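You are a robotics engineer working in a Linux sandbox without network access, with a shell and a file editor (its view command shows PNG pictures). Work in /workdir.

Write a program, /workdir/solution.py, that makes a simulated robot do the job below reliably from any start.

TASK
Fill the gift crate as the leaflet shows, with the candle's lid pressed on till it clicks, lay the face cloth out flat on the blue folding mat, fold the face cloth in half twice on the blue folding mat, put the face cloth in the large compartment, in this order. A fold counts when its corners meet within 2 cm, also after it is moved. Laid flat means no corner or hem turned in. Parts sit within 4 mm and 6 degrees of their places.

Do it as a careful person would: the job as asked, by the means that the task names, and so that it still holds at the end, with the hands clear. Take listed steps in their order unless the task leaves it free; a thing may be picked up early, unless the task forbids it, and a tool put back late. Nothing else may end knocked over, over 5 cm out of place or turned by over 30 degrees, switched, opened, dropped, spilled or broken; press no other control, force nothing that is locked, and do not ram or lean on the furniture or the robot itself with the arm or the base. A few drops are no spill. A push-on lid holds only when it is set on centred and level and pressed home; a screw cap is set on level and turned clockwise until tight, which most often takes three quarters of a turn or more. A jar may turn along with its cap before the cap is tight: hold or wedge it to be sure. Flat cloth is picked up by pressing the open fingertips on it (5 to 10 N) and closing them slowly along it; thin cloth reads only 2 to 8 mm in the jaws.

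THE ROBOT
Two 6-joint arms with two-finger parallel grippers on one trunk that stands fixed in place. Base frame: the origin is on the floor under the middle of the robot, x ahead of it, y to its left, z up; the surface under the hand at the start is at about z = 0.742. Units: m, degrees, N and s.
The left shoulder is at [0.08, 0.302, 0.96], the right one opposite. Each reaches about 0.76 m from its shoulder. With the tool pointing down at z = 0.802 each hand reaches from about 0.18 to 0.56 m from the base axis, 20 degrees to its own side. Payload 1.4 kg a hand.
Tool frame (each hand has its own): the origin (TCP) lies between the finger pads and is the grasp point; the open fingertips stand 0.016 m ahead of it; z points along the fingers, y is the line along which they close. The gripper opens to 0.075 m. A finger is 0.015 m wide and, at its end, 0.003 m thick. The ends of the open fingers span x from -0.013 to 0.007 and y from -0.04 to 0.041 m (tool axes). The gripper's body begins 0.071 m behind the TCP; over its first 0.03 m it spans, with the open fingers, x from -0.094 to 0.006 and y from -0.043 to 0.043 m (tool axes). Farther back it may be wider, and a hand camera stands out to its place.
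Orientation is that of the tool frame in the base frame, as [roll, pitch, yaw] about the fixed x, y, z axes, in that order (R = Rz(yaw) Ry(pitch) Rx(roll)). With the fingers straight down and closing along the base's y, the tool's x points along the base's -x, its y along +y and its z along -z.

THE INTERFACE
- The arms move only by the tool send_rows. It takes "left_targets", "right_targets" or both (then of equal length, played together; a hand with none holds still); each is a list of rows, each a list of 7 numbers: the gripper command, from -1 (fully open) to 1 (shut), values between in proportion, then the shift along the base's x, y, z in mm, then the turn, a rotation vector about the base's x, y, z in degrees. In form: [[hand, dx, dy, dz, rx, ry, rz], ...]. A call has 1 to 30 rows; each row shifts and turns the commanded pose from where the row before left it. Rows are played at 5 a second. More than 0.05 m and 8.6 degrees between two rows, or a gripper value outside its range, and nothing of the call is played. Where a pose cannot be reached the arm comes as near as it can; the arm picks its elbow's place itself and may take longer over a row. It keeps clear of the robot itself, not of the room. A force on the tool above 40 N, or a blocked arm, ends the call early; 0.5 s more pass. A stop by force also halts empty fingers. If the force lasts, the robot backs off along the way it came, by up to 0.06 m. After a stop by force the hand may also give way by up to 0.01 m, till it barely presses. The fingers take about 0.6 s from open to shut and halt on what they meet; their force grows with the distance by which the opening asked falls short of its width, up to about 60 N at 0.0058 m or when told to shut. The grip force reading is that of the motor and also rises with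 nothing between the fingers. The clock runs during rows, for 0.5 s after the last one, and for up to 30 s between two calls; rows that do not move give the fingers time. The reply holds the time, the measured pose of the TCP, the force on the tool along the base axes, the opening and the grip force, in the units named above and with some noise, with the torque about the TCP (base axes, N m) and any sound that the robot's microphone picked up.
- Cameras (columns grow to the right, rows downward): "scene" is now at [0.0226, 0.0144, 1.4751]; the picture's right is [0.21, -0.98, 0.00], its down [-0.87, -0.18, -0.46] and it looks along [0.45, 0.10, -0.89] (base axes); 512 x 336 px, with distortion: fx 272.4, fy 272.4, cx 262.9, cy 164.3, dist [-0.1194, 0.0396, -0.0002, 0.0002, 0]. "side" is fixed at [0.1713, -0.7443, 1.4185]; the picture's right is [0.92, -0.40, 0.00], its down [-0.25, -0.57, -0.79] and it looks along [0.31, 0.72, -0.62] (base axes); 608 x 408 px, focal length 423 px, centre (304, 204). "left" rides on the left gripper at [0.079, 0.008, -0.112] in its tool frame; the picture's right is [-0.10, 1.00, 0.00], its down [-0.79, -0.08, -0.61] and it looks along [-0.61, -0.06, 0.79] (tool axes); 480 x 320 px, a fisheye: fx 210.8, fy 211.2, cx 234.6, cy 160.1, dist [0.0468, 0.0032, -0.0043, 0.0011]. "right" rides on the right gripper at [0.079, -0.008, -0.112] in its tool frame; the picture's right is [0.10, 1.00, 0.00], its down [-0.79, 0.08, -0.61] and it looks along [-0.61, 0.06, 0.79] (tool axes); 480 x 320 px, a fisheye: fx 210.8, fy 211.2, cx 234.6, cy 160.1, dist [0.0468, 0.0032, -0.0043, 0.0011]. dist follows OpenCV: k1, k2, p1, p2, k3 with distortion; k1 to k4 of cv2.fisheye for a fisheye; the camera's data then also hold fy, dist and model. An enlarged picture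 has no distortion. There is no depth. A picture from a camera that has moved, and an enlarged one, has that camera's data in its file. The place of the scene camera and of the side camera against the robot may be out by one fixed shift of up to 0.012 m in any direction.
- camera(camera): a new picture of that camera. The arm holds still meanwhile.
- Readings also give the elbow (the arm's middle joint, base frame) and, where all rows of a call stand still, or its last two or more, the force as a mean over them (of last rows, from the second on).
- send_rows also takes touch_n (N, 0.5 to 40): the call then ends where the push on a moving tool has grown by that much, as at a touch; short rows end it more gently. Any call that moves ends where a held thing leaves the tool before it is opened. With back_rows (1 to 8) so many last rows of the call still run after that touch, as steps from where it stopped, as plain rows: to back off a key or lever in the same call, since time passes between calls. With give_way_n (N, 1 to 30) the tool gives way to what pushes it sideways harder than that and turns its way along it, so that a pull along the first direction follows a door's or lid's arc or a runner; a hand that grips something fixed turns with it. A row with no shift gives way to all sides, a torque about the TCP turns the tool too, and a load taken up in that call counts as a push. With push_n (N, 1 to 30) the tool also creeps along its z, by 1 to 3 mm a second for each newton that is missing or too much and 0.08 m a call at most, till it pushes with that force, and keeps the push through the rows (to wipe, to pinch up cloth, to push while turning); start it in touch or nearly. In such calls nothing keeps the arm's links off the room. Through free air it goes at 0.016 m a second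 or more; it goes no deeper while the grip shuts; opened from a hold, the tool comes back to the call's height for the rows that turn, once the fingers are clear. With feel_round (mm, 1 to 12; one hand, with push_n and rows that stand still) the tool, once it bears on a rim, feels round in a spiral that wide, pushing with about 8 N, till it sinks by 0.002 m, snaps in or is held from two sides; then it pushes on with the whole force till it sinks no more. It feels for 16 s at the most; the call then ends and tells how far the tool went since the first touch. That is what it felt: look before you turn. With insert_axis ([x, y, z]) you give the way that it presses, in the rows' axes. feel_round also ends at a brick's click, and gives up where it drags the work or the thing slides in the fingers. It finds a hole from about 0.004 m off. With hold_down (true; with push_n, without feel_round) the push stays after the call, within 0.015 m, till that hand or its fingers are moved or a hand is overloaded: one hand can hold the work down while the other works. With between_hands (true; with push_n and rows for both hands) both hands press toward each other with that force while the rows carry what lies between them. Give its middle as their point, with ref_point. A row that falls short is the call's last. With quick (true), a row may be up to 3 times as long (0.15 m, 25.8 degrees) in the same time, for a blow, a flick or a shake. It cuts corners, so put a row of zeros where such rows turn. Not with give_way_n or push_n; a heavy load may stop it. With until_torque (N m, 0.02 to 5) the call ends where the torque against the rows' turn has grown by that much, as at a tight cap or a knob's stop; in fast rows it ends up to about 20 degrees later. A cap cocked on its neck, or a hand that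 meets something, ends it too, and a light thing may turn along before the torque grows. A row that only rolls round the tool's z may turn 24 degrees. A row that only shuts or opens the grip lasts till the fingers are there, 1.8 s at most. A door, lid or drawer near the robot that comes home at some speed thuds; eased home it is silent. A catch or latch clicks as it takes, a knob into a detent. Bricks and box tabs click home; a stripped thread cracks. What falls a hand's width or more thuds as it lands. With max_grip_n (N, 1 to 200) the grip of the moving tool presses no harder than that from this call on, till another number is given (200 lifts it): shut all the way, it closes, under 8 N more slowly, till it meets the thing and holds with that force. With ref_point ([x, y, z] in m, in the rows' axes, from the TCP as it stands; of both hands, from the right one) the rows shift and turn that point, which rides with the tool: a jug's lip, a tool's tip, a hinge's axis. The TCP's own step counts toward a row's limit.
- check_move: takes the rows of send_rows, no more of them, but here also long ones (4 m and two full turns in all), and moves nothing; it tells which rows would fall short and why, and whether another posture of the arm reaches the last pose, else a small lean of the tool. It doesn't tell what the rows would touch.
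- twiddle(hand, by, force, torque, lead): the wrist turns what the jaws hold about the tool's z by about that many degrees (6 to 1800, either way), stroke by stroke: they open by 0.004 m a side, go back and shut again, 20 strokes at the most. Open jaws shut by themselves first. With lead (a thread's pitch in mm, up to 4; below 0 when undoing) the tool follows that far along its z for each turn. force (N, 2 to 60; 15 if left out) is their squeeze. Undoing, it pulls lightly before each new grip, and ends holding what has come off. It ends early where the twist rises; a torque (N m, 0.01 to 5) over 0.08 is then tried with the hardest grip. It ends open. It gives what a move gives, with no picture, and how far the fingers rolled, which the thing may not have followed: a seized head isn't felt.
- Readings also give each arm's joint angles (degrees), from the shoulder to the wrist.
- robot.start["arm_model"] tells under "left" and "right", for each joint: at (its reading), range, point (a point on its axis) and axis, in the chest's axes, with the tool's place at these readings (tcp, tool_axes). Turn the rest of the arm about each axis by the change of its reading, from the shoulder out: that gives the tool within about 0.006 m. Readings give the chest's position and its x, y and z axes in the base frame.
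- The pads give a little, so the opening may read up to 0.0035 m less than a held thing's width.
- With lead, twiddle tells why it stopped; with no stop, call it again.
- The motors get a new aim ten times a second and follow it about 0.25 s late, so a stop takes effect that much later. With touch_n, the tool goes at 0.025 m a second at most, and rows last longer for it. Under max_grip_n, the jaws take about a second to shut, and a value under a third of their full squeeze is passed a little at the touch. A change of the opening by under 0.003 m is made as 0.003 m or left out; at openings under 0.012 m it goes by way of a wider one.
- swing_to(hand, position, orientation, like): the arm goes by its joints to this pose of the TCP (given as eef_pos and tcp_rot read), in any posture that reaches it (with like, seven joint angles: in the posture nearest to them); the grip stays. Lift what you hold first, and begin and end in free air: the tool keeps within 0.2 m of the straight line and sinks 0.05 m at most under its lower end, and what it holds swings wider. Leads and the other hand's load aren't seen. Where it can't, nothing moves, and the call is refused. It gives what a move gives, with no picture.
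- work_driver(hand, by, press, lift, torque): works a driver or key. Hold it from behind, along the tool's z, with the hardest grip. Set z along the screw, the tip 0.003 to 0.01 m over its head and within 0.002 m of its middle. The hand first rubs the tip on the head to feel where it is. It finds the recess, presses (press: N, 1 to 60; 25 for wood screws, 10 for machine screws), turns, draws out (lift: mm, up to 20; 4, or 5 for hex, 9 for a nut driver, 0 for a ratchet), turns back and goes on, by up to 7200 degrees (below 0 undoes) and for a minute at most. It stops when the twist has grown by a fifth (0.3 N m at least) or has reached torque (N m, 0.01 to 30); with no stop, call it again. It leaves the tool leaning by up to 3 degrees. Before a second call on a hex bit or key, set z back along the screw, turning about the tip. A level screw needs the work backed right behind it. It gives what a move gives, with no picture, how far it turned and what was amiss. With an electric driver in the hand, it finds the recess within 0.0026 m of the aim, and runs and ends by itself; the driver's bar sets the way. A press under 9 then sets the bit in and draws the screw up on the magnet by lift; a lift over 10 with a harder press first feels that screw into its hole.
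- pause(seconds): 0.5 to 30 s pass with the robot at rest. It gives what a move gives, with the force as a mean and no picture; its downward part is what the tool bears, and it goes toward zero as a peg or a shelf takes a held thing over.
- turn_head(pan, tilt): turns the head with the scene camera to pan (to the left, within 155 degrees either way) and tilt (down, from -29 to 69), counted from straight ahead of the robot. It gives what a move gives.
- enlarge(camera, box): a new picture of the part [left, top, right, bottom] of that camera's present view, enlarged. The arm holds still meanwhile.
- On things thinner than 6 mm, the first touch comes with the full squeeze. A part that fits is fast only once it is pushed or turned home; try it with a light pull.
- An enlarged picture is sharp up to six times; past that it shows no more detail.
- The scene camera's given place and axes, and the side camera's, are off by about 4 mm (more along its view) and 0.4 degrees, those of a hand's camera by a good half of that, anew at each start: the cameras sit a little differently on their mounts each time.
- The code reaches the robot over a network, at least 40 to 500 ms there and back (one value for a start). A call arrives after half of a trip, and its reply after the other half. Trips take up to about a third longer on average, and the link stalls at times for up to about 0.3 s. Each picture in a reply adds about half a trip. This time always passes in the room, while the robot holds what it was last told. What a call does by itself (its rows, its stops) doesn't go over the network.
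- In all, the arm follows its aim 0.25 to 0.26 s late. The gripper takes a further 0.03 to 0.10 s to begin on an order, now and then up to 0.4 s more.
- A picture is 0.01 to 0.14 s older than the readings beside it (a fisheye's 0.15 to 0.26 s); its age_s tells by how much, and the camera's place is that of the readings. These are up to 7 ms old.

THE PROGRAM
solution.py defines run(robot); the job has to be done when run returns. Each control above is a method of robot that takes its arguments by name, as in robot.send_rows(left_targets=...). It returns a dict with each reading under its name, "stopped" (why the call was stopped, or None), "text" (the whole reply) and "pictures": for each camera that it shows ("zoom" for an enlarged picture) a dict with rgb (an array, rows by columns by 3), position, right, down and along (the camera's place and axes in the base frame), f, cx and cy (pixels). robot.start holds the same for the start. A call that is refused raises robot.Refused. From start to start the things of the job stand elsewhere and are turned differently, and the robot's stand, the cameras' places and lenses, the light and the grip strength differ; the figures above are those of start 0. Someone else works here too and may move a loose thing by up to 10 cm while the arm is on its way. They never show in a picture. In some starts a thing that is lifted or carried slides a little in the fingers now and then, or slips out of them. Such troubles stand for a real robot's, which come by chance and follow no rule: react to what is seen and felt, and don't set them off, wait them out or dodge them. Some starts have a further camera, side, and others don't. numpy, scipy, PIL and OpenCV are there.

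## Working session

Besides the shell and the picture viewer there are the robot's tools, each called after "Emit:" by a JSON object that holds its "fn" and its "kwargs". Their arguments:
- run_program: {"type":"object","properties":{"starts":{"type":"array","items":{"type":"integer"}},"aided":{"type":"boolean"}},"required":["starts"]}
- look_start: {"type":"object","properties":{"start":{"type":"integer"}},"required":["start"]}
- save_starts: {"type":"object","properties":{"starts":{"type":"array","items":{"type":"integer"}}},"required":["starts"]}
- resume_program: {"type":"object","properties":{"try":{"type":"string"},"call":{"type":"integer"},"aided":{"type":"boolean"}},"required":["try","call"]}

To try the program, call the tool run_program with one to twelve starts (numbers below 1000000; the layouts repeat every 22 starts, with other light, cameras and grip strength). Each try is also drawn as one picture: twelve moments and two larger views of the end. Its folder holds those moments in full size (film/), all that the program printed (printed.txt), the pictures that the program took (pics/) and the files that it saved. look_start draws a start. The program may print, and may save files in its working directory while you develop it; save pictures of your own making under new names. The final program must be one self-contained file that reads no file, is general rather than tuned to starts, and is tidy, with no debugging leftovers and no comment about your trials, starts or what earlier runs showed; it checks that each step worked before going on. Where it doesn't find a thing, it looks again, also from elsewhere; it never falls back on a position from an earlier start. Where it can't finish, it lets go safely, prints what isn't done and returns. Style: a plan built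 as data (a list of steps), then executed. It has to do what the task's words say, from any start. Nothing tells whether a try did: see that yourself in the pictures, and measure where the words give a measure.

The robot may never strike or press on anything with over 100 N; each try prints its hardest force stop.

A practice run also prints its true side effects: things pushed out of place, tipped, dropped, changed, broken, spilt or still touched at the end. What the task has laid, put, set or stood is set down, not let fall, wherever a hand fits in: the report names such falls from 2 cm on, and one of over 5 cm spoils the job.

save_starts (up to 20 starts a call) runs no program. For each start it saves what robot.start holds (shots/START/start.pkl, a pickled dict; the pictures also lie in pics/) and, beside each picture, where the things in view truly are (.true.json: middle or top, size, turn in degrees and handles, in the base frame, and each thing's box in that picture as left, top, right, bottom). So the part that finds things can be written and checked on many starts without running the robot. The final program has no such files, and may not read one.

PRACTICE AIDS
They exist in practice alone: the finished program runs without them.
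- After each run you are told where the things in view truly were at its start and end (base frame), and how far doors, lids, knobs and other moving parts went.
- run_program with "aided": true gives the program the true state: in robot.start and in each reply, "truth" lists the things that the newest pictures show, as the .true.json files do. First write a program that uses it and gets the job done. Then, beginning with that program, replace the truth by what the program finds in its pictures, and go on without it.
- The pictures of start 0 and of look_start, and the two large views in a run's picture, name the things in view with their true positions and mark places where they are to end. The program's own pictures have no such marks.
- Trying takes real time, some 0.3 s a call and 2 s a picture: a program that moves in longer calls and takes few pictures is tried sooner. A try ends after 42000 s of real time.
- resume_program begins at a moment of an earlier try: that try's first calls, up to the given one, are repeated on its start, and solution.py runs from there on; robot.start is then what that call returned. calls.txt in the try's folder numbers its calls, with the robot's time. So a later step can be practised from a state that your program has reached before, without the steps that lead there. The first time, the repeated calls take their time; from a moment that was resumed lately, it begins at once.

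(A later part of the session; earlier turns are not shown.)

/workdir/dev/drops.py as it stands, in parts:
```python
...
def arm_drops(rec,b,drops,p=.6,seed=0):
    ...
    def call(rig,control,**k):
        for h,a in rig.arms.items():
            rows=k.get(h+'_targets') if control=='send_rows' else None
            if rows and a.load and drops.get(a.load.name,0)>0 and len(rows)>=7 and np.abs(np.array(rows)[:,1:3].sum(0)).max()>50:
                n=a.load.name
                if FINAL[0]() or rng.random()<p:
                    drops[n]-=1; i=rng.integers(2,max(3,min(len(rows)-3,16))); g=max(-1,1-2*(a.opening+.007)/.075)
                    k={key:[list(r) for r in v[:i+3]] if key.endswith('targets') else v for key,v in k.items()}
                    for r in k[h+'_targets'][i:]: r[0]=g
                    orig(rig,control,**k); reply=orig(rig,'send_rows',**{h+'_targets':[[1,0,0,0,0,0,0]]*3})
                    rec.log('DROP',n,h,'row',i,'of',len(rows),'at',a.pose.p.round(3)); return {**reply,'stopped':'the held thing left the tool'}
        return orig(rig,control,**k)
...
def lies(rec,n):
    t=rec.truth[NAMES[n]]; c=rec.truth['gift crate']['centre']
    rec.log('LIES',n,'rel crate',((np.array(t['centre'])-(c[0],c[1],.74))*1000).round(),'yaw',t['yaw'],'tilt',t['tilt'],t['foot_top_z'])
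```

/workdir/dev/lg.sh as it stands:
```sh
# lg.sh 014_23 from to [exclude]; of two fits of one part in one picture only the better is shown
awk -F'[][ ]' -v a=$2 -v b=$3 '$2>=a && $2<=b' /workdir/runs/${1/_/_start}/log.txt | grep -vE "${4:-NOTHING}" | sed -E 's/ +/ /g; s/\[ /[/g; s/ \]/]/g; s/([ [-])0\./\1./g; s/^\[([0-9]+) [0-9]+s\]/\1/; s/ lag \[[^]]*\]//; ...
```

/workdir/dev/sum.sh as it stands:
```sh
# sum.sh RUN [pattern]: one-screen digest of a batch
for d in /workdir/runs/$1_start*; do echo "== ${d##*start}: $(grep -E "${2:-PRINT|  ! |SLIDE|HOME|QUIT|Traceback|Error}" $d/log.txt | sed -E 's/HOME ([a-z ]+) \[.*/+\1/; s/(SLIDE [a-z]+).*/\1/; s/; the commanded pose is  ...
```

```bash
cd /workdir && bash dev/sum.sh 039 'DROP|LIES|PRINT|  ! |SLIDE|HOME|QUIT|Traceback|Error' | sed -E 's/\[[0-9]+ [0-9]+s\] //g; s/rel crate //g; s/LIES //g; s/the held thing left the tool//g' | cut -c1-2200
```

```text
== 496: divider [ 17. -191. 31.] yaw -8.0 tilt 0 [0.745, 0.797] +divider insert [256. -9. 13.] yaw 105.0 tilt 0 [0.74, 0.766] insert [-70. 332. 15.] yaw 60.0 tilt 0 [0.742, 0.768] +insert lip balm [ 75. 554. 34.] yaw 20.0 tilt 0 [0.74, 0.808] lip balm [-72. 339. 36.] yaw -10.0 tilt 0 [0.742, 0.81] DROP lip balm right row 10 of 18 at [ 0.551 -0.304 0.869] PRINT lip balm: a hand was stopped on its way:  lip balm [133. 130. 11.] yaw 122.0 tilt 90 [0.74, 0.762] lip balm [-72. 333. 11.] yaw 144.0 tilt 90 [0.741, 0.761] ! stopped in row 6 (left hand):  ['heard: thud'] PRINT lip balm: a hand was stopped on its way: stopped in row 6 (left hand):  lip balm [-69. 323. 11.] yaw 143.0 tilt 90 [0.741, 0.761] lip balm [-67. 334. 36.] yaw -46.0 tilt 0 [0.742, 0.81] +lip balm lotion [210. 485. 41.] yaw -164.0 tilt 0 [0.74, 0.822] lotion [-73. 340. 43.] yaw 167.0 tilt 0 [0.742, 0.824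] ! stopped in row 13 (right hand):  ['heard: thud'] PRINT lotion: a hand was stopped on its way: stopped in row 13 (right hand):  lotion [ 41. 126. 16.] yaw 103.0 tilt 90 [0.736, 0.776] lotion [-18. 231. 16.] yaw 107.0 tilt 90 [0.736, 0.776] lotion [-68. 331. 43.] yaw 88.0 tilt 0 [0.742, 0.824] +lotion shower gel [ 10. 708. 41.] yaw -121.0 tilt 0 [0.74, 0.822] shower gel [-71. 339. 43.] yaw -171.0 tilt 0 [0.742, 0.824] +shower gel candle [193. 708. 22.] yaw -57.0 tilt 0 [0.74, 0.784] DROP candle left row 6 of 21 at [0.53 0.13 0.86] PRINT candle: a hand was stopped on its way:  candle [140. 553. 22.] yaw -93.0 tilt 0 [0.74, 0.784] candle [-72. 337. 24.] yaw -74.0 tilt 0 [0.742, 0.786] +candle bath salts [ 94. 673. 31.] yaw -165.0 tilt 0 [0.74, 0.802] PRINT bath salts: the bath salts is no longer where it was bath salts [ 94. 673. 31.] yaw -165.0 tilt 0 [0.74, 0.802] bath salts [-72. 338. 33.] yaw 145.0 tilt 0 [0.742, 0.804] ! None ['heard: thud'] DROP bath salts right row 6 of 22 at [ 0.498 -0.107 0.93 ] PRINT bath salts: a hand was stopped on its way:  bath salts [-28. 262. 19.] yaw 155.0 tilt 90 [0.739, 0.779] bath salts [-69. 334. 33.] yaw 32.0 tilt 0 [0.742, 0.804] +bath salts lid [154. 509. 6.] yaw -90.0 tilt 0 [0.74, 0.753] lid [-70. 335. 8.] yaw -140.0 tilt 0 [0.742, 0.755] ! None ['heard: sna
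== 497: divider [ -6. -185. 31.] yaw -5.0 tilt 0 [0.745, 0.797] SLIDE crate divider [ 34. -185. 31.] yaw -5.0 tilt 0 [0.745, 0.797] divider [-73. 316. 28.] yaw 119.0 tilt 0 [0.742, 0.794] +divider insert [296. -83. 13.] yaw -167.0 tilt 0 [0.74, 0.766] SLIDE insert insert [ 197. -146. 13.] yaw -162.0 tilt 0 [0.74, 0.766] DROP insert right row 4 of 20 at [ 0.608 -0.348 0.836] PRINT insert: a hand was stopped on its way:  PRINT insert: the insert is not to be seen PRINT insert: the insert is not to be seen PRINT insert: the insert is not to be seen PRINT insert: the insert is not to be seen PRINT insert: the insert is not to be seen PRINT insert: the insert is not to be seen PRINT insert: the insert is not to be seen PRINT insert: the insert is not to be seen PRINT insert: the insert is not to be seen PRINT insert: the insert is not to be seen PRINT insert: the insert is not to be seen PRINT insert: the insert is not to be seen PRINT insert: the insert is not to be seen PRINT insert: the insert is not to be seen QUIT 
== 498: divider [ -38. -194. 31.] yaw 2.0 tilt 0 [0.745, 0.797] +divider insert [242. -29. 13.] yaw -127.0 tilt 0 [0.74, 0.766] insert [-51. 330. 15.] yaw -60.0 tilt 0 [0.742, 0.768] DROP insert right row 8 of 18 at [ 0.517 -0.253 0.865] PRINT insert: a hand was stopped on its way:  PRINT insert: the insert is not to be seen PRINT insert: the insert is not to be seen PRINT insert: the insert is not to be seen PRINT insert: the insert is not to be seen PRINT insert: the insert is not to be seen PRINT insert: the insert is not to be seen PRINT insert: the insert is not to be seen PRINT insert: the insert is not to be seen PRINT insert: the insert is not to be seen PRINT insert: the insert is not to be seen PRINT insert: the insert is not to be seen PRINT insert: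 the insert is not to be seen PRINT insert: the insert is not to be seen PRINT insert: the insert is not to be seen QUIT 
== 499: divider [ -60. -165. 31.] yaw 25.0 tilt 0 [0.745, 0.797] +divider insert [185. -31. 13.] yaw -85.0 tilt 0 [0.74, 0.766] +insert lip balm [263. 607. 34.] yaw -142.0 tilt 0 [0.74, 0.808] lip balm [-72. 245. 36.] yaw 167.0 tilt 0 [0.742, 0.81] DROP lip balm right row 4 of 16 at [ 0.492 -0.093 0.887] PRINT lip balm: a hand was stopped on its way:  lip balm [-15. 222. 36.] yaw 160.0 tilt 0 [0.742, 0.81] +lip balm lotion [281. 478. 41.] yaw 22.0 tilt 0 [0.74, 0.822] lotion [-71. 240. 43.] yaw 2.0 tilt 0 [0.742, 0.824] +lotion shower gel [223. 415. 41.] yaw 132.0 tilt 0 [0.74, 0.822] shower gel [-70. 241. 43.] yaw 102.0 tilt 0 [0.742, 0.824] +shower gel candle [ 65. 526. 22.] yaw 90.0 tilt 0 [0.74, 0.784] DROP candle left row 6 of 14 at [0.396 0.047 0.803] PRINT candle: a hand was stopped on its way:  candle [ -8. 292. 21.] yaw 142.0 tilt 90 [0.736, 0.786] candle [-68. 238. 24.] yaw -31.0 tilt 0 [0.742, 0.786] +candle bath salts [ 39. 683. 31.] yaw -6.0 tilt 0 [0.74, 0.802] DROP bath salts left row 4 of 17 at [0.474 0.215 0.82 ] PRINT bath salts: a hand was stopped on its way:  bath salts [ 55. 572. 31.] yaw -16.0 tilt 0 [0.74, 0.802] bath salts [-75. 244. 33.] yaw -66.0 tilt 0 [0.742, 0.804] PRINT bath salts: the bath salts is no longer where it was bath salts [ 3. 309. 19.] yaw -52.0 tilt 90 [0.735, 0.783] bath salts [-69. 238. 33.] yaw 175.0 tilt 0 [0.742, 0.804] +bath salts lid [159. 574. 6.] yaw -40.0 tilt 0 [0.74, 0.753] lid [-70. 240. 8.] yaw -80.0 tilt 0 [0.742, 0.755] ! None ['heard: snap'] +lid 
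== 500: divider [ -39. -156. 31.] yaw 16.0 tilt 0 [0.745, 0.797] +divider insert [ 240. -101. 13.] yaw 91.0 tilt 0 [0.74, 0.766] SLIDE insert insert [ 191. -124. 13.] yaw 81.0 tilt 0 [0.74, 0.766] DROP insert right row 7 of 22 at [ 0.611 -0.261 0.838] PRINT insert: a hand was stopped on its way:  insert [175. 72. 14.] yaw 91.0 tilt 1 [0.74, 0.769] insert [-73. 329. 15.] yaw 120.0 tilt 0 [0.742, 0.768] insert [-71. 330. 15.] yaw 0.0 tilt 0 [0.742, 0.768] +insert lip balm [ 88. 518. 34.] yaw 83.0 tilt 0 [0.74, 0.808] lip balm [-71. 337. 36.] yaw 53.0 tilt 0 [0.742, 0.81] ! stopped in row 7 (right hand):  [] PRINT lip balm: a hand was stopped on its way: stopped in row 7 (right hand):  lip balm [ 70. 273. 11.] yaw 82.0 tilt 90 [0.738, 0.764] lip balm [-71. 331. 11.] yaw 145.0 tilt 90 [0.738, 0.764] lip balm [-68. 334. 36.] yaw 14.0 tilt 0 [0.742, 0.81] +lip balm lotion [205. 423. 41.] yaw 51.0 tilt 0 [0.74, 0.822] lotion [-67. 336. 43.] yaw 41.0 tilt 0 [0.742, 0.824] PRINT lotion: the lotion did not go in lotion [-13. 331. 16.] yaw -93.0 tilt 90 [0.741, 0.771] lotion [-48. 332. 16.] yaw 145.0 tilt 90 [0.74, 0.772] lotion [-45. 336. 43.] yaw -22.0 tilt 0 [0.742, 0.824] PRINT lotion: the insert is no longer where it was ! stopped in row 13 (right hand):  ['heard: thud'] PRINT lotion: a hand was stopped on its way: stopped in row 13 (right hand):  lotion [-64. 272. 16.] yaw -46.0 tilt 90 [0.738, 0.774] lotion [-46. 336. 43.] yaw -140.0 tilt 0 [0.742, 0.824] ! stopped in row 4 (right hand):  [] PRINT lotion: a hand was stopped on its way: stopped in row 4 (right hand):  lotion [-27. 351. 43.] yaw -143.0 tilt 0 [0.742, 0.824] PRINT lotion: the insert is no longer where it was ! stopped in row 11 (right hand):  ['heard: thud'] PRINT lotion: a hand was stopped on its way: stopped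 in row 11 (right hand):  lotion [-13. 222. 16.] yaw 124.0 tilt 90 [0.738, 0.774] ! stopped in row 20 (right hand):  [] PRINT lotion: a hand was stopped on its way: stopped in row 20 (right hand):  lotion [-64. 340. 16.] yaw 77.0 tilt 90 [0.737, 0.775] lotion [-46. 337. 43.] yaw 1.0 tilt 0 [0.742, 0.824] ! stopped in row 6 (right hand):  ['heard: thud'] PRINT lotion: a hand was stopped on its way:
== 501: divider [ -78. -186. 31.] yaw -34.0 tilt 0 [0.745, 0.797] +divider insert [192. 11. 13.] yaw -92.0 tilt 0 [0.74, 0.766] DROP insert right row 7 of 11 at [ 0.53 -0.224 0.845] PRINT insert: a hand was stopped on its way:  PRINT insert: the insert is not to be seen PRINT insert: the insert is not to be seen PRINT insert: the insert is not to be seen PRINT insert: the insert is not to be seen PRINT insert: the insert is not to be seen PRINT insert: the insert is not to be seen PRINT insert: the insert is not to be seen PRINT insert: the insert is not to be seen PRINT insert: the insert is not to be seen PRINT insert: the insert is not to be seen PRINT insert: the insert is not to be seen PRINT insert: the insert is not to be seen PRINT insert: the insert is not to be seen PRINT insert: the insert is not to be seen QUIT 
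== 502: divider [ -49. -196. 31.] yaw 18.0 tilt 0 [0.745, 0.797] +divider insert [187. 2. 13.] yaw -86.0 tilt 0 [0.74, 0.766] +insert lip balm [ 43. 552. 34.] yaw -75.0 tilt 0 [0.74, 0.808] DROP lip balm left row 5 of 15 at [0.422 0.062 0.833] PRINT lip balm: a hand was stopped on its way:  lip balm [ 37. 414. 36.] yaw -92.0 tilt 0 [0.742, 0.81] +lip balm lotion [276. 615. 41.] yaw 106.0 tilt 0 [0.74, 0.822] lotion [-53. 238. 43.] yaw 65.0 tilt 0 [0.742, 0.824] +lotion shower gel [246. 536. 41.] yaw 138.0 tilt 0 [0.74, 0.822] shower gel [-52. 237. 43.] yaw 97.0 tilt 0 [0.742, 0.824] +shower gel candle [195. 354. 22.] yaw 118.0 tilt 0 [0.74, 0.784] candle [-52. 236. 24.] yaw 98.0 tilt 0 [0.742, 0.786] ! None ['heard: thud'] DROP candle right row 7 of 20 at [ 0.511 -0.165 0.91 ] PRINT candle: a hand was stopped on its way:  candle [ -1. 147. 21.] yaw 113.0 tilt 90 [0.736, 0.786] candle [-51. 230. 21.] yaw 107.0 tilt 90 [0.736, 0.787] candle [-49. 230. 24.] yaw -155.0 tilt 0 [0.742, 0.786] +candle bath salts [ 88. 646. 31.] yaw 121.0 tilt 0 [0.74, 0.802] DROP bath salts left row 6 of 17 at [0.466 0.113 0.819] PRINT bath salts: a hand was stopped on its way:  bath salts [ 73. 429. 19.] yaw 159.0 tilt 90 [0.736, 0.782] bath salts [-47. 232. 33.] yaw 166.0 tilt 0 [0.742, 0.804] +bath salts lid [178. 662. 6.] yaw -34.0 tilt 0 [0.74, 0.753] lid [-48. 235. 8.] yaw -84.0 tilt 0 [0.742, 0.755] ! None ['heard: snap'] +lid 
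== 503: divider [ -24. -156. 31.] yaw -16.0 tilt 0 [0.745, 0.797] +divider insert [199. 135. 13.] yaw 92.0 tilt 0 [0.74, 0.766] DROP insert right row 10 of 17 at [ 0.367 -0.018 0.803] PRINT insert: a hand was stopped on its way:  insert [-44. 309. 15.] yaw 116.0 tilt 0 [0.742, 0.768] insert [-110. 312. 15.] yaw 0.0 tilt 0 [0.742, 0.768] +insert lip balm [213. 401. 34.] yaw 62.0 tilt 0 [0.74, 0.808] lip balm [-111. 316. 36.] yaw 32.0 tilt 0 [0.742, 0.81] +lip balm lotion [ 45. 547. 41.] yaw -53.0 tilt 0 [0.74, 0.822] lotion [-112. 318. 43.] yaw -93.0 tilt 0 [0.742, 0.824] +lotion shower gel [-45. 703. 41.] yaw 166.0 tilt 0 [0.74, 0.822] shower gel [-111. 318. 43.] yaw 106.0 tilt 0 [0.742, 0.824] ! None ['heard: thud'] DROP shower gel right row 5 of 20 at [ 0.485 -0.066 0.963] PRINT shower gel: a hand was stopped on its way:  shower gel [-12. 315. 16.] yaw 93.0 tilt 90 [0.74, 0.772] shower gel [-110. 314. 16.] yaw 144.0 tilt 90 [0.74, 0.772] shower gel [-109. 315. 43.] yaw 49.0 tilt 0 [0.742, 0.824] +shower gel candle [204. 557. 22.] yaw 90.0 tilt 0 [0.74, 0.784] DROP candle left row 6 of 17 at [0.467 0.018 0.811] PRINT candle: a hand was stopped on its way:  candle [101. 416. 24.] yaw 70.0 tilt 0 [0.742, 0.786] +candle bath salts [108. 531. 31.] yaw 71.0 tilt 0 [0.74, 0.802] bath salts [-112. 319. 33.] yaw 31.0 tilt 0 [0.742, 0.804] +bath salts lid [303. 562. 6.] yaw 122.0 tilt 0 [0.74, 0.753] SLIDE lid lid [300. 562. 6.] yaw 122.0 tilt 0 [0.74, 0.753] SLIDE lid lid [295. 561. 6.] yaw 121.0 tilt 0 [0.74, 0.753] SLIDE lid lid [291. 560. 6.] yaw 119.0 tilt 0 [0.74, 0.753] SLIDE lid lid [287. 560. 6.] yaw 119.0 tilt 0 [0.74, 0.753] SLIDE lid lid [284. 561. 6.] yaw 119.0 tilt 0 [0.74, 0.753] SLIDE lid lid [281. 560. 6.] yaw 119.0 tilt 0 [0.74, 0.753] PRINT lid: the jaws did not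 close on the lid lid [273. 564. 6.] yaw 104.0 tilt 0 [0.74, 0.753] DROP lid left row 13 of 18 at [ 0.365 -0.011 0.781] PRINT lid: a hand was stopped on its way:  lid [-74. 316. 8.] yaw 68.0 tilt 0 [0.742, 0.755] ! None ['heard: snap'] +lid 
== 504: divider [ -38. -194. 31.] yaw -21.0 tilt 0 [0.745, 0.797] +divider insert [187. 38. 13.] yaw -93.0 tilt 0 [0.74, 0.766] DROP insert right row 7 of 11 at [ 0.527 -0.236 0.845] PRINT insert: a hand was stopped on its way:  PRINT insert: the insert is not to be seen PRINT insert: the insert is not to be seen PRINT insert: the insert is not to be seen PRINT insert: the insert is not to be seen PRINT insert: the insert is not to be seen PRINT insert: the insert is not to be seen PRINT insert: the insert is not to be seen PRINT insert: the insert is not to be seen PRINT insert: the insert is not to be seen PRINT insert: the insert is not to be seen PRINT insert: the insert is not to be seen PRINT insert: the insert is not to be seen PRINT insert: the insert is not to be seen PRINT insert: the insert is not to be seen QUIT 
== 505: divider [ -6. -161. 31.] yaw -22.0 tilt 0 [0.745, 0.797] +divider insert [275. -68. 13.] yaw -78.0 tilt 0 [0.74, 0.766] SLIDE insert insert [ 204. -164. 13.] yaw -78.0 tilt 0 [0.74, 0.766] insert [-107. 331. 15.] yaw -59.0 tilt 0 [0.742, 0.768] +insert lip balm [ 55. 606. 34.] yaw 120.0 tilt 0 [0.74, 0.808] lip balm [-111. 337. 36.] yaw 80.0 tilt 0 [0.742, 0.81] DROP lip balm right row 5 of 18 at [ 0.537 -0.133 0.877] PRINT lip balm: a hand was stopped on its way:  lip balm [-14. 289. 36.] yaw 69.0 tilt 0 [0.742, 0.81] +lip balm lotion [ 31. 512. 41.] yaw 102.0 tilt 0 [0.74, 0.822] lotion [-110. 336. 43.] yaw 73.0 tilt 0 [0.742, 0.824] +lotion shower gel [ 69. 670. 41.] yaw 152.0 tilt 0 [0.74, 0.822] shower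 gel [-109. 336. 43.] yaw 112.0 tilt 0 [0.742, 0.824] +shower gel candle [132. 746. 22.] yaw -137.0 tilt 0 [0.74, 0.784] DROP candle left row 11 of 20 at [0.403 0.024 0.809] PRINT candle: a hand was stopped on its way:  candle [-36. 394. 21.] yaw 120.0 tilt 90 [0.736, 0.786] candle [-111. 332. 24.] yaw 102.0 tilt 0 [0.742, 0.786] +candle bath salts [182. 309. 32.] yaw 156.0 tilt 4 [0.74, 0.804] bath salts [-106. 333. 33.] yaw 166.0 tilt 0 [0.742, 0.804] ! None ['heard: thud'] DROP bath salts right row 4 of 22 at [ 0.461 -0.052 0.941] PRINT bath salts: a hand was stopped on its way:  bath salts [-69. 384. 19.] yaw 143.0 tilt 90 [0.736, 0.782] bath salts [-108. 337. 33.] yaw 154.0 tilt 0 [0.742, 0.804] PRINT bath salts: the bath salts is no longer where it was bath salts [-132. 259. 33.] yaw 149.0 tilt 0 [0.742, 0.804] +bath salts lid [145. 536. 6.] yaw -61.0 tilt 0 [0.74, 0.753] lid [-108. 336. 8.] yaw -82.0 tilt 0 [0.742, 0.755] ! None ['heard: snap'] +lid 
== 506: divider [ 90. -190. 31.] yaw -6.0 tilt 0 [0.745, 0.797] PRINT divider: the divider did not go in divider [-12. 240. 28.] yaw 79.0 tilt 0 [0.742, 0.794] +divider insert [180. -4. 13.] yaw -93.0 tilt 0 [0.74, 0.766] DROP insert right row 5 of 11 at [ 0.489 -0.233 0.842] PRINT insert: a hand was stopped on its way:  insert [182. -5. 13.] yaw -93.0 tilt 0 [0.74, 0.766] PRINT insert: there is no way to take the insert as it lies insert [182. -5. 13.] yaw -93.0 tilt 0 [0.74, 0.766] PRINT insert: there is no way to take the insert as it lies insert [182. -5. 13.] yaw -93.0 tilt 0 [0.74, 0.766] PRINT insert: there is no way to take the insert as it lies insert [182. -5. 13.] yaw -93.0 tilt 0 [0.74, 0.766] PRINT insert: there is no way to take the insert as it lies insert [182. -5. 13.] yaw -93.0 tilt 0 [0.74, 0.766] PRINT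 insert: there is no way to take the insert as it lies insert [182. -5. 13.] yaw -93.0 tilt 0 [0.74, 0.766] PRINT insert: there is no way to take the insert as it lies insert [182. -5. 13.] yaw -93.0 tilt 0 [0.74, 0.766] PRINT insert: there is no way to take the insert as it lies insert [182. -5. 13.] yaw -93.0 tilt 0 [0.74, 0.766] PRINT insert: there is no way to take the insert as it lies insert [182. -5. 13.] yaw -93.0 tilt 0 [0.74, 0.766] PRINT insert: there is no way to take the insert as it lies insert [182. -5. 13.] yaw -93.0 tilt 0 [0.74, 0.766] PRINT insert: there is no way to take the insert as it lies insert [182. -5. 13.] yaw -93.0 tilt 0 [0.74, 0.766] PRINT insert: there is no way to take the insert as it lies insert [182. -5. 13.] yaw -93.0 tilt 0 [0.74, 0.766] PRINT insert: there is no way to take the insert as it lies insert [182. -5. 13.] yaw -93.0 tilt 0 [0.74, 0.766] PRINT insert: there is no way to take the insert as it lies QUIT 
== 507: divider [ 38. -183. 31.] yaw -19.0 tilt 0 [0.745, 0.797] +divider insert [255. -95. 13.] yaw -21.0 tilt 0 [0.74, 0.766] DROP insert right row 2 of 30 at [ 0.678 -0.473 0.931] PRINT insert: a hand was stopped on its way:  insert [264. -97. 13.] yaw -21.0 tilt 0 [0.74, 0.766] insert [-89. 370. 15.] yaw 1.0 tilt 0 [0.742, 0.768] +insert lip balm [109. 658. 34.] yaw 96.0 tilt 0 [0.74, 0.808] lip balm [-93. 376. 36.] yaw 56.0 tilt 0 [0.742, 0.81] +lip balm lotion [128. 579. 41.] yaw 159.0 tilt 0 [0.74, 0.822] DROP lotion left row 3 of 13 at [0.468 0.039 0.82 ] PRINT lotion: a hand was stopped on its way:  lotion [ 76. 466. 16.] yaw 151.0 tilt 88 [0.734, 0.777] lotion [-88. 372. 43.] yaw -174.0 tilt 0 [0.742, 0.824] +lotion shower gel [193. 574. 41.] yaw 164.0 tilt 0 [0.74, 0.822] shower gel [-92. 377. 43.] yaw 123.0 tilt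 0 [0.742, 0.824] +shower gel candle [205. 328. 22.] yaw -70.0 tilt 0 [0.74, 0.784] candle [-86. 375. 24.] yaw -49.0 tilt 0 [0.742, 0.786] +candle bath salts [283. 545. 31.] yaw 20.0 tilt 0 [0.74, 0.802] DROP bath salts left row 14 of 18 at [ 0.373 -0.011 0.824] PRINT bath salts: a hand was stopped on its way:  bath salts [-86. 376. 33.] yaw -29.0 tilt 0 [0.742, 0.804] +bath salts lid [ 72. 747. 6.] yaw -74.0 tilt 0 [0.74, 0.753] lid [-90. 375. 8.] yaw -115.0 tilt 0 [0.742, 0.755] ! None ['heard: snap'] +lid 
```

```bash
cd /workdir
cat dev/show.py; for s in 497 498 501 504 506 500; do echo == $s; grep -n -A3 DROP runs/039_start$s/log.txt | cut -c1-150 | head -5; ls runs/039_start$s/state_*; done; python3 dev/slips.py 012 | grep insert | grep -v ^039
```

```text
# show.py rundir out cols scale calls(e.g. 5-20,33)
import sys; sys.path.insert(0,'/workdir/dev')
from rig import *
def sheet(ims,out,cols,w=512,h=340):
    M=np.zeros((h*((len(ims)+cols-1)//cols),w*cols,3),np.uint8)
    for k,(n,im) in enumerate(ims):
        s=min(w/im.shape[1],h/im.shape[0]); im=cv2.resize(im,(int(im.shape[1]*s),int(im.shape[0]*s)),interpolation=cv2.INTER_AREA if s<1 else cv2.INTER_CUBIC)
        cv2.putText(im,str(n),(3,14),0,.5,(255,255,255),3);cv2.putText(im,str(n),(3,14),0,.5,(255,0,0),1)
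        M[k//cols*h:k//cols*h+im.shape[0],k%cols*w:k%cols*w+im.shape[1]]=im
    cv2.imwrite(out,M[...,::-1])
if __name__=='__main__':
    cols=int(sys.argv[1]); sc=float(sys.argv[2]); ims=[]
    for a in sys.argv[3:]:
        d,sel=(a+':1-9999').split(':')[:2]; C=calls('/workdir/runs/'+d.replace('_','_start'))
        for part in sel.split(','):
            x=[int(v) for v in part.split('-')]
            for j,c in enumerate(C):
                i=c[2].get('n',j)
                if x[0]<=i<=x[-1]:
                    for k,p in unpack(c[2])['pictures'].items(): ims.append((f'{d} #{i}',p['rgb']))
    sheet(ims,'/workdir/view/a.png',cols,int(512*sc),int(340*sc)); print(len(ims))
== 497
111:[74 133s] DROP insert right row 4 of 20 at [ 0.608 -0.348  0.836]
112-[74 133s] PRINT insert: a hand was stopped on its way: the held thing left the tool
113-[74 133s] CHECKPOINT 74
114-[74 133s]  FREE_HANDS
runs/039_start497/state_113.pkl
runs/039_start497/state_148.pkl
runs/039_start497/state_183.pkl
runs/039_start497/state_219.pkl
runs/039_start497/state_23.pkl
runs/039_start497/state_254.pkl
runs/039_start497/state_289.pkl
runs/039_start497/state_30.pkl
runs/039_start497/state_324.pkl
runs/039_start497/state_360.pkl
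runs/039_start497/state_395.pkl
runs/039_start497/state_40.pkl
runs/039_start497/state_430.pkl
runs/039_start497/state_465.pkl
runs/039_start497/state_500.pkl
runs/039_start497/state_535.pkl
runs/039_start497/state_61.pkl
runs/039_start497/state_68.pkl
runs/039_start497/state_74.pkl
== 498
97:[62 89s] DROP insert right row 8 of 18 at [ 0.517 -0.253  0.865]
98-[62 89s] PRINT insert: a hand was stopped on its way: the held thing left the tool
99-[62 89s] CHECKPOINT 62
100-[62 89s]  FREE_HANDS
runs/039_start498/state_106.pkl
runs/039_start498/state_145.pkl
runs/039_start498/state_185.pkl
runs/039_start498/state_225.pkl
runs/039_start498/state_23.pkl
runs/039_start498/state_264.pkl
runs/039_start498/state_303.pkl
runs/039_start498/state_343.pkl
runs/039_start498/state_383.pkl
runs/039_start498/state_423.pkl
runs/039_start498/state_463.pkl
runs/039_start498/state_47.pkl
runs/039_start498/state_503.pkl
runs/039_start498/state_542.pkl
runs/039_start498/state_56.pkl
runs/039_start498/state_581.pkl
runs/039_start498/state_62.pkl
== 501
77:[50 72s] DROP insert right row 7 of 11 at [ 0.53  -0.224  0.845]
78-[50 72s] PRINT insert: a hand was stopped on its way: the held thing left the tool
79-[50 72s] CHECKPOINT 50
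80-[50 72s]  FREE_HANDS
runs/039_start501/state_122.pkl
runs/039_start501/state_156.pkl
runs/039_start501/state_190.pkl
runs/039_start501/state_224.pkl
runs/039_start501/state_23.pkl
runs/039_start501/state_258.pkl
runs/039_start501/state_292.pkl
runs/039_start501/state_326.pkl
runs/039_start501/state_360.pkl
runs/039_start501/state_394.pkl
runs/039_start501/state_428.pkl
runs/039_start501/state_44.pkl
runs/039_start501/state_462.pkl
runs/039_start501/state_496.pkl
runs/039_start501/state_50.pkl
runs/039_start501/state_88.pkl
== 504
73:[50 70s] DROP insert right row 7 of 11 at [ 0.527 -0.236  0.845]
74-[50 70s] PRINT insert: a hand was stopped on its way: the held thing left the tool
75-[50 70s] CHECKPOINT 50
76-[50 70s]  FREE_HANDS
runs/039_start504/state_118.pkl
runs/039_start504/state_150.pkl
runs/039_start504/state_182.pkl
runs/039_start504/state_214.pkl
runs/039_start504/state_23.pkl
runs/039_start504/state_246.pkl
runs/039_start504/state_278.pkl
runs/039_start504/state_310.pkl
runs/039_start504/state_342.pkl
runs/039_start504/state_374.pkl
runs/039_start504/state_406.pkl
runs/039_start504/state_438.pkl
runs/039_start504/state_44.pkl
runs/039_start504/state_470.pkl
runs/039_start504/state_50.pkl
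runs/039_start504/state_86.pkl
== 506
314:[147 165s] DROP insert right row 5 of 11 at [ 0.489 -0.233  0.842]
315-[147 165s] PRINT insert: a hand was stopped on its way: the held thing left the tool
316-[147 165s] CHECKPOINT 147
317-[147 165s]  FREE_HANDS
runs/039_start506/state_109.pkl
runs/039_start506/state_120.pkl
runs/039_start506/state_141.pkl
runs/039_start506/state_147.pkl
runs/039_start506/state_161.pkl
runs/039_start506/state_164.pkl
runs/039_start506/state_167.pkl
runs/039_start506/state_170.pkl
runs/039_start506/state_173.pkl
runs/039_start506/state_176.pkl
runs/039_start506/state_179.pkl
runs/039_start506/state_182.pkl
runs/039_start506/state_185.pkl
runs/039_start506/state_188.pkl
runs/039_start506/state_191.pkl
runs/039_start506/state_194.pkl
runs/039_start506/state_197.pkl
runs/039_start506/state_23.pkl
== 500
159:[84 126s] DROP insert right row 7 of 22 at [ 0.611 -0.261  0.838]
160-[84 126s] PRINT insert: a hand was stopped on its way: the held thing left the tool
161-[84 126s] CHECKPOINT 84
162-[84 126s]  FREE_HANDS
runs/039_start500/state_108.pkl
runs/039_start500/state_117.pkl
runs/039_start500/state_137.pkl
runs/039_start500/state_146.pkl
runs/039_start500/state_151.pkl
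runs/039_start500/state_167.pkl
runs/039_start500/state_176.pkl
runs/039_start500/state_185.pkl
runs/039_start500/state_207.pkl
runs/039_start500/state_216.pkl
runs/039_start500/state_23.pkl
runs/039_start500/state_280.pkl
runs/039_start500/state_301.pkl
runs/039_start500/state_310.pkl
runs/039_start500/state_319.pkl
runs/039_start500/state_325.pkl
runs/039_start500/state_328.pkl
runs/039_start500/state_343.pkl
runs/039_start500/state_352.pkl
runs/039_start500/state_357.pkl
runs/039_start500/state_372.pkl
runs/039_start500/state_378.pkl
runs/039_start500/state_381.pkl
runs/039_start500/state_396.pkl
runs/039_start500/state_401.pkl
runs/039_start500/state_417.pkl
runs/039_start500/state_426.pkl
runs/039_start500/state_431.pkl
runs/039_start500/state_446.pkl
runs/039_start500/state_456.pkl
runs/039_start500/state_462.pkl
runs/039_start500/state_482.pkl
runs/039_start500/state_488.pkl
runs/039_start500/state_508.pkl
runs/039_start500/state_514.pkl
runs/039_start500/state_524.pkl
runs/039_start500/state_530.pkl
runs/039_start500/state_550.pkl
runs/039_start500/state_71.pkl
runs/039_start500/state_78.pkl
runs/039_start500/state_84.pkl
runs/039_start500/state_99.pkl
012_24 3 picks: insert #3 row 5 r104 > [229, -146, 13] t0
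012_26 12 picks: insert #5 row 5 r108 > [-44, 216, 15] t0
015_27 12 picks: insert #2 row 5 r155 > [276, -111, 13] t0
017_49 13 picks: insert #2 row 30 r48 > [-12, 367, 15] t0
017_63 18 picks: insert #2 row 4 None > None; bath salts #14 row 6 None > None
017_86 3 picks: insert #3 row 5 None > None
017_89 23 picks: insert #2 row 23 r141 > [-96, 369, 15] t0; lotion #11 row 9 r207 > [-63, 303, 16] t90; bath salts #19 row 9 r203 > [-56, 300, 19] t90
030_363 21 picks: insert #2 row 4 None > None; bath salts #13 row 5 None > None
031_375 23 picks: insert #2 row 7 None > None; lotion #8 row 7 None > None
035_444 36 picks: insert #3 row 5 r120 > [-39, 220, 15] t0; insert #4 row 6 r123 > [-20, 210, 15] t0
```

```bash
cd /workdir && bash dev/lg.sh 039_506 60 135 | head -70; bash dev/lg.sh 039_500 60 190 'travel|grip' | head -120
```

```text
60 crate q .94 [2.8 2 ] .2° err [2.5 -.7 -2.8] yaw .2 lean .5/0
60 divider q .70 [.1 .3 1] .7° err [-4.6 .8 3.9] yaw .5 lean .5/2
60 divider q .77 [.2 -.3 .8] 1.0° err [-4.6 .3 3.7] yaw .7 lean .7/2
60 rel [-4.5 2.5 7.1] lean .6 yaw .2
61 r z .8337 off [-1.1 .6 -.7] [.3 .3 .1] F [ 1 -2] o .0054
62 divider q .39 [.2 -.7 -.1] .3° err [-5.6 1.6 5.3] yaw .4 lean .2/2
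62 divider q .39 [.2 -.7 -.1] .3° err [-5.6 1.6 5.3] yaw .4 lean .2/2
62 crate q .92 [1.6 -1.6 2] .1° err [-2.7 -2.3 -.8] yaw .5 lean .6/0
63 crate q .89 [3.8 2.1 -] .3° err [1.1 -.2 -.8] yaw .2 lean .6/0
63 divider q .74 [-.2 -1.1 -1.6] .7° err [-6 1.2 3.7] yaw .4 lean .4/2
63 divider q .75 [ -2.3 -2.2] .5° err [-5.7  3.2] yaw .9 lean .7/2
63 rel [-2.3 1.2 46] lean .2 yaw -.1
64 r z .8371 off [-.9 -.3 -.6] [-.1 - ] F [1 1 -2] o .0048
65 divider q .35 [1.7 -.5 -.3] .7° err [-2.2 -1.7 31] yaw -1.1 lean 4.5/13
65 divider q .35 [1.7 -.5 -.3] .7° err [-2.2 -1.7 31] yaw -1.1 lean 4.5/13
65 crate q .87 [.9 - -.4] .1° err [-1.8 -2.4 -1.2] yaw .5 lean .6/0
66 crate q .87 [3.2 2 -] .3° err [1.4 -.3 -1.2] yaw .2 lean .6/0
66 divider q .18 [.1 -.2 -.3] 3.2° err [-3.8 -1.4 31.1] yaw -.2 lean 1.3/13
66 divider q .62 [-1.3 -5.8 -25] 17.8° err [-5.1 -7 6.4] yaw .0 lean 13.3/13
66 rel [-2.7 -11.9 28.6] lean 12.8 yaw .5
67 r z .8509 off [-1 .2 .2] [-.2 .1 ] F [1 1 -1] o .0048
68 divider q .44 [-.1 - -] .9° err [-5.3 -9 2.7] yaw .3 lean 4.2/5
68 divider q .44 [-.1 - -] .9° err [-5.3 -9 2.7] yaw .3 lean 4.2/5
68 crate q .82 [-.8 -.1 -.7] .1° err [-2.6 -2.4 -1.9] yaw .4 lean .6/0
69 crate q .92 [4.5 1.9 ] .2° err [1.9 -.5 -1.9] yaw .2 lean .6/0
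69 divider q .60 [-.1 2.5 -.4] 1.3° err [-5.5 -6.4 2.2] yaw .4 lean 5.5/5
69 divider q .85 [.1 8.9 -.2] 1.3° err [-5.3 -.1 2.4] yaw .4 lean 5.5/5
69 rel [.2 11.6 53.8] lean 5.9 yaw 1.0
70 r z .8513 off [-2.8 -.4 -.8] [-.1 .5 -.1] F [3  -2] o .0048
71 divider q .45 [-.1 -1.5 -.1] 1.0° err [-5.3 -.9 2.8] yaw -.4 lean 5.0/5
71 divider q .45 [-.1 -1.5 -.1] 1.0° err [-5.3 -.9 2.8] yaw -.4 lean 5.0/5
71 crate q .85 [1.1 .8 -.4] .2° err [-1.5 -1.6 -2.3] yaw .6 lean .5/0
72 crate q .94 [3.6 1 ] .4° err [2.1 -.6 -2.3] yaw .2 lean .5/0
72 divider q .84 [.2 1.4 -.1] 1.1° err [-5.1 .5 2.7] yaw .2 lean 4.4/5
72 divider q .83 [.2 1.5 ] 1.1° err [-5.1 .6 2.8] yaw .2 lean 4.3/5
72 rel [-3.8 .6 52.5] lean 4.6 yaw -.4
73 r z .8258 off [-3 .5 11] [ .7 -.5] F [-1 - 30] o .0051
74 divider q .43 [-.7 -.6 -.1] .9° err [-7.7 -.1 -8.7] yaw .2 lean 1.2/5
74 divider q .43 [-.7 -.6 -.1] .9° err [-7.7 -.1 -8.7] yaw .2 lean 1.2/5
74 crate q .81 [-5.1 -.6 -4.6] .2° err [-6.6 -2.2 -6.9] yaw .4 lean .6/0
75 crate q .45 [-1.1 .8 -] .2° err [-7.7 -1.4 -6.9] yaw .2 lean .6/0
75 divider q .25 [.6 3.5 6.5] .5° err [-7.1 3.4 -2.2] yaw .5 lean .9/5
75 divider q .49 [1.3 5.1 24.1] 2.1° err [-6.4 5 15.4] yaw .4 lean .9/5
75 rel [3.4 4.3 62.8] lean 1.3 yaw -.1
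76 r z .8248 off [-3 .5 12] [ .6 -.4] F [-2 - 28] o .0051
77 divider q .42 [1.9 .3 -.3] .7° err [-5.4 5.3 15] yaw .1 lean 1.1/5
77 divider q .42 [1.9 .3 -.3] .7° err [-5.4 5.3 15] yaw .1 lean 1.1/5
77 crate q .85 [.2 .1 -.6] .2° err [-6.4 -2.1 -7.5] yaw .5 lean .8/0
78 crate q .45 [-2.4 .6 -] .3° err [-8.8 -1.5 -7.5] yaw .2 lean .8/0
78 divider q .72 [-.2 -.1 -1.5] .8° err [-5.6 5.2 13.5] yaw .4 lean 1.6/5
78 divider q .73 [-.2 2 -1.6] 1.1° err [-5.6 7.3 13.4] yaw -.1 lean 1.4/5
78 rel [4.4 4.4 61.8] lean 1.4 yaw -.1
79 r z .8246 off [3.1 3.6 12.5] [1.4 -1.1 -.1] F [-3 - 26] o .0051
80 divider q .38 [.3 .5 .3] .5° err [-6.4 3.3 18.5] yaw .3 lean 5.9/1
80 divider q .38 [.3 .5 .3] .5° err [-6.4 3.3 18.5] yaw .3 lean 5.9/1
80 crate q .86 [.6 -1.2 ] .3° err [-5.8 -3.2 -7.5] yaw .4 lean 1.0/0
81 crate q .59 [6.2 1.7 ] .2° err [.4 -1.6 -7.5] yaw .1 lean 1.0/0
81 divider q .35 [-.3 -3.7 -6.8] 5.3° err [-6.9 -.9 11.5] yaw .4 lean .8/1
81 divider q .79 [-.3 -3.7 -16.3] 5.5° err [-6.9 -.9 2] yaw .3 lean .6/1
81 rel [1.3 .4 50.6] lean 1.5 yaw -.1
82 r z .8360 off [3.7 2.4 3.4] [.4 -.8 -.1] F [-2 1 9] o .0051
83 divider q .43 [2.7 -.5 -.6] .7° err [-2.9 -.2 7.7] yaw -.2 lean 5.2/1
83 divider q .43 [2.7 -.5 -.6] .7° err [-2.9 -.2 7.7] yaw -.2 lean 5.2/1
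83 crate q .83 [2.9 .8 1.6] .2° err [-2.9 -2.5 -5.9] yaw .6 lean 1.2/0
84 crate q .62 [2.6 1 ] .4° err [-.3 -1.4 -5.9] yaw .2 lean 1.2/0
84 divider q .83 [ -.2 -6.8] 5.0° err [-2.9 .6 1] yaw .2 lean .3/1
84 divider q .84 [.1 -.2 -7] 5.0° err [-2.8 .6 .8] yaw .2 lean .3/1
84 rel [2.3 -.3 48.1] lean 1.1 yaw -.4
85 r z .8407 off [2.2 1.4 -.2] [.3 -.5 .2] F [ 2 9] o .0051
86 divider q .60 [1 -.3 -.6] 1.3° err [-1.3 1.1 4.5] yaw -1.2 lean 5.2/1
60 crate q .88 [1.3 1.8 -] .3° err [2.1 -.4 -1.1] yaw -.2 lean .9/0
60 divider q .88 [.1 .1 .2] .5° err [.4 -2.2 -1.5] yaw .0 lean 5.9/6
60 divider q .88 [.1 .1 .2] .5° err [.4 -2.1 -1.5] yaw .1 lean 5.9/6
60 rel [-.4 -2.5 53.4] lean 5.2 yaw -.1
61 r z .8126 off [-.1 -.3 .4] [- .2 -.2] F [-5  1] o .0052
62 divider q .74 [-.1 .2 -.2] .3° err [.2 -1.1 -2] yaw .0 lean .9/1
62 divider q .74 [-.1 .2 -.2] .3° err [.2 -1.1 -2] yaw .0 lean .9/1
62 crate q .88 [.3 1.1 -.3] .0° err [1.1 -2.1 -1.3] yaw .1 lean .9/0
63 crate q .90 [1.2 1.1 -] .1° err [2.3 -1 -1.3] yaw -.0 lean .9/0
63 divider q .84 [.2 .4 .6] .6° err [.4 -.8 -1.4] yaw .2 lean .7/1
63 divider q .84 [.2 .4 .6] .6° err [.4 -.7 -1.4] yaw .2 lean .7/1
63 rel [-.8 1.7 24.6] lean 1.1 yaw .1
64 r z .7864 off [-1.7 .3 2.7] [.1 .2 .1] F [ -1 5] o .0052
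65 divider q .69 [ .2 -.1] .1° err [.3 -.6 -1.8] yaw .3 lean 1.1/1
65 divider q .69 [ .2 -.1] .1° err [.3 -.6 -1.8] yaw .3 lean 1.1/1
65 crate q .91 [.9 .1 -.3] .0° err [2 -2 -1.6] yaw .1 lean 1.0/0
66 crate q .92 [.8 .8 -] .1° err [2.8 -1.2 -1.6] yaw -.0 lean 1.0/0
66 divider q .81 [.1 .2 .1] .4° err [.4 -.4 -1.7] yaw .3 lean .7/1
66 divider q .80 [.1 .2 .1] .4° err [.4 -.4 -1.7] yaw .3 lean .7/1
66 rel [-1.6 1.5 1.7] lean .2 yaw .1
66 LET_GO
68 r z .8229 off [3.1 -.4 .9] [-.1 -.4 -.1] F [- - -1] o .0215
70 crate q .92 [-1.6 2.3 -] .1° err [.2 .1 -] yaw .2 lean .0/0
71 divider q .85 [-.6 .5 -.4] .3° err [.6 .7 -.4] yaw .1 lean .3/0
71 divider q .89 [-.7 .7 -.4] .5° err [.7 .3 -1.1] yaw .1 lean .7/0
71 HOME divider [ .8 -1.1] {'centre': [.545, -.379, .772], 'yaw': -90.0, 'tilt': 0, 'foot_top_z': [.746, .798]}
71 PACK insert
71 LIES insert rel crate [240 -101 13] yaw 91.0 tilt 0 [.74, .766]
71 CHECKPOINT 71
71 SLIDE insert right [-40.7 -6.1 20] [.77 -.27 -.57] [-57.1 -18.5 ] to [.657 -.503 .74] 83
73 insert q .96 [-1 -1.7 -.9] .4° err [-.6 -2 -1.3] yaw -.7 lean .3/0
74 r z .7671 off [1.8 .4 2.5] [-.1 -.5 .2] F [-6 3 3] o .0004
75 r z .7671 off [2.1 .4 1.9] [- -.5 .1] F [4 -1 -] o .0004
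76 r z .8021 off [.3 -.5 .4] [-.1 - -.1] F [4 -2 -2] o .0004
76 FIND insert
78 insert q .95 [3.1 -4.6 -1] 2.0° err [.8 -.9 -1.5] yaw -.2 lean .0/0
78 LIES insert rel crate [191 -124 13] yaw 81.0 tilt 0 [.74, .766]
78 CHECKPOINT 78
78 PICK insert right hd -9 tilt 45 -> hd 30 tilt 45 tip [-56.4 -4.6 16] w .012 final False
80 insert q .91 [-1.2 -.4 -.2] .4° err [-.4 -1.3 -1.7] yaw .1 lean .3/0
81 r z .7669 off [-.4 .3 -.4] [.4 .1 .1] F [-1 1 1] o .0248
81 SEIZE
82 SET_DOWN
84 DROP insert right row 7 of 22 at [.611 -.261 .838]
84 PRINT insert: a hand was stopped on its way: the held thing left the tool
84 CHECKPOINT 84
84 FREE_HANDS
88 FIND crate
90 crate q .92 [.6 -.7 -1.1] .0° err [.8 -.6 -1.1] yaw .2 lean .0/0
90 FIND insert
91 insert q .32 [10.4 2.6 .5] .0° err [-61.6 -69.8 4.4] yaw -.8 lean .0/1
97 spot insert q .87 err [1.4 -.6 -1.5] yaw -.3 lean .0/1
98 insert q .92 [1 -.4 -.8] .0° err [2.5 -1.1 -2.3] yaw -.3 lean .0/1
98 insert q .55 [1.6 -.4 -1.5] .1° err [3.1 -1 -3] yaw -.2 lean .0/1
98 insert q .90 [1.5 -.3 -1.4] .1° err [3 -1 -2.9] yaw -.2 lean 180.0/1
98 insert q .90 [1.5 -.3 -1.4] .1° err [3 -1 -2.9] yaw -.2 lean 180.0/1
98 spot insert q .87 err [1.6 -.6 -1.6] yaw -.3 lean .0/1
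99 insert q .92 [.9 -.5 -.7] .0° err [2.5 -1.1 -2.4] yaw -.3 lean .0/1
99 insert q .56 [1.4 -.4 -1.4] .0° err [3 -1 -3] yaw -.2 lean .0/1
99 insert q .90 [1.4 -.4 -1.3] .0° err [3 -.9 -2.9] yaw -.2 lean 180.0/1
99 insert q .90 [1.4 -.4 -1.3] .0° err [3 -1 -2.9] yaw -.2 lean 180.0/1
99 LIES insert rel crate [175 72 14] yaw 91.0 tilt 1 [.74, .769]
99 CHECKPOINT 99
99 PICK insert right hd 1 tilt 30 -> hd 30 tilt 30 tip [-8 -1.7 16] w .032 final False
101 insert q .90 [-2.7 1.3 2.2] .8° err [-.2 .2 -.1] yaw .3 lean .6/1
102 r z .7708 off [-1.6 .6 -.7] [.2 .2 -.1] F [-3 1 ] o .0459
102 SEIZE
103 SET_DOWN
105 insert q .89 [1.4 1.5 .8] .7° err [.6 3.1 2] yaw .6 lean .1/1
105 insert q .89 [1.4 1.5 .8] .7° err [.6 3.1 2] yaw .6 lean .1/1
106 r z .7701 off [-2.5 -1.6 2.1] [-.3 .3 -] F [-4 -4 13] o .0307
106 LET_GO
108 r z .7941 off [2.3 2.3 1.6] [.5 -.7 -] F [1  -1] o .0466
108 LIES insert rel crate [-73 329 15] yaw 120.0 tilt 0 [.742, .768]
108 CHECKPOINT 108
108 PICK insert right hd 120 tilt 10 -> hd 0 tilt 10 tip [-2.1  12] w .052 final False
110 insert q .89 [-1.1 -.9 .2] .4° err [-.7 2.4 1.8] yaw .2 lean .4/0
111 r z .7706 off [.5 .8 -] [.1 .1 .2] F [-1 -1 1] o .0707
111 SEIZE
112 SET_DOWN
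114 insert q .95 [- .4 .3] .6° err [.2 3.2 2] yaw .0 lean .6/1
114 insert q .95 [- .4 .4] .6° err [.2 3.2 2] yaw .0 lean .6/1
115 r z .7667 off [-2  2.3] [ .2 .3] F [1  9] o .0518
115 LET_GO
117 r z .7949 off [1.5 1.4 -.5] [.2 -.3 .2] F [- - -1] o .0677
117 LIES insert rel crate [-71 330 15] yaw .0 tilt 0 [.742, .768]
117 CHECKPOINT 117
117 PICK insert right hd 90 tilt 20 -> hd -0 tilt 20 tip [-8 -.2 16] w .032 final True
119 insert q .93 [-.5 -.2 .4] .5° err [-1.5 3.8 2.2] yaw .5 lean .4/0
120 r z .7748 off [.4 -.2 .9] [.2 .1 .3] F [ -1 1] o .0451
120 SEIZE
121 SEAT
123 insert q .93 [-.3 .4 -.3] .8° err [.4 -.3 -.1] yaw .1 lean 5.4/5
123 insert q .94 [-.3 .4 -.3] .8° err [.4 -.3 -.1] yaw .1 lean 5.4/5
123 crate q .70 [- -.5 .8] .1° err [.8 -1.1 -.3] yaw .1 lean .0/0
123 rel [-.5 -2.6 66.1] lean 5.4 yaw .0
124 r z .8297 off [.6 1.1 1.2] [.1 -.1 -.2] F [-6 1 ] o .0303
125 insert q .94 [  ] .1° err [.2 .2 -1] yaw -.0 lean 5.0/5
125 insert q .94 [  .1] .1° err [.2 .2 -1] yaw -.0 lean 5.0/5
125 crate q .76 [- -.3 -.3] .0° err [.8 -1.4 -.6] yaw .1 lean .0/0
125 rel [.3 -2.6 54.6] lean 4.9 yaw -.1
126 r z .8024 off [.5 - ] [-.3 -.2 .1] F [-5 2 ] o .0303
127 insert q .94 [-.4  .1] .5° err [-.5 -.5 -.3] yaw .2 lean .7/1
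127 insert q .94 [-.5  .1] .5° err [-.5 -.5 -.3] yaw .2 lean .7/1
127 crate q .79 [ .1 -.7] .1° err [.8 -1.3 -1.3] yaw .1 lean .1/0
127 rel [1.5 1.7 25.9] lean .8 yaw .0
128 r z .7746 off [-1.6 -.5 2.1] [-.3 .3 -.1] F [-2  5] o .0303
129 insert q .71 [ -.1 ] .1° err [.4 .7 -.8] yaw .1 lean .5/0
129 insert q .71 [ -.1 ] .1° err [.4 .7 -.8] yaw .1 lean .5/0
129 crate q .64 [-1.1 .8 .2] .1° err [-.3 -.5 -1] yaw .1 lean .1/0
129 crate q .64 [-1.1 .8 .2] .1° err [-.4 -.5 -1.1] yaw .1 lean .1/0
129 rel [.4 -1 ] lean .6 yaw -.1
129 LET_GO
131 r z .7965 off [1.1 .2 -.6] [-.1 -.1 ] F [1 - -2] o .0466
133 crate q .91 [.5 .5 -] .0° err [.3 -.1 -] yaw .2 lean .0/0
134 insert q .91 [ -.8 -.3] .3° err [.5 1.4 -.3] yaw .4 lean .1/0
134 insert q .90 [.6 .2 -.2] .6° err [1.1 1 -1] yaw .4 lean .0/0
134 HOME insert [.8 .1 -.3] {'centre': [.582, -.381, .759], 'yaw': -90.0, 'tilt': 0, 'foot_top_z': [.746, .772]}
137 spot crate q .85 err [.5 -.3 -.7] yaw .2 lean .0/0
137 spot shower gel q .82 err [.6 .1 -.2] lean .0/0
```

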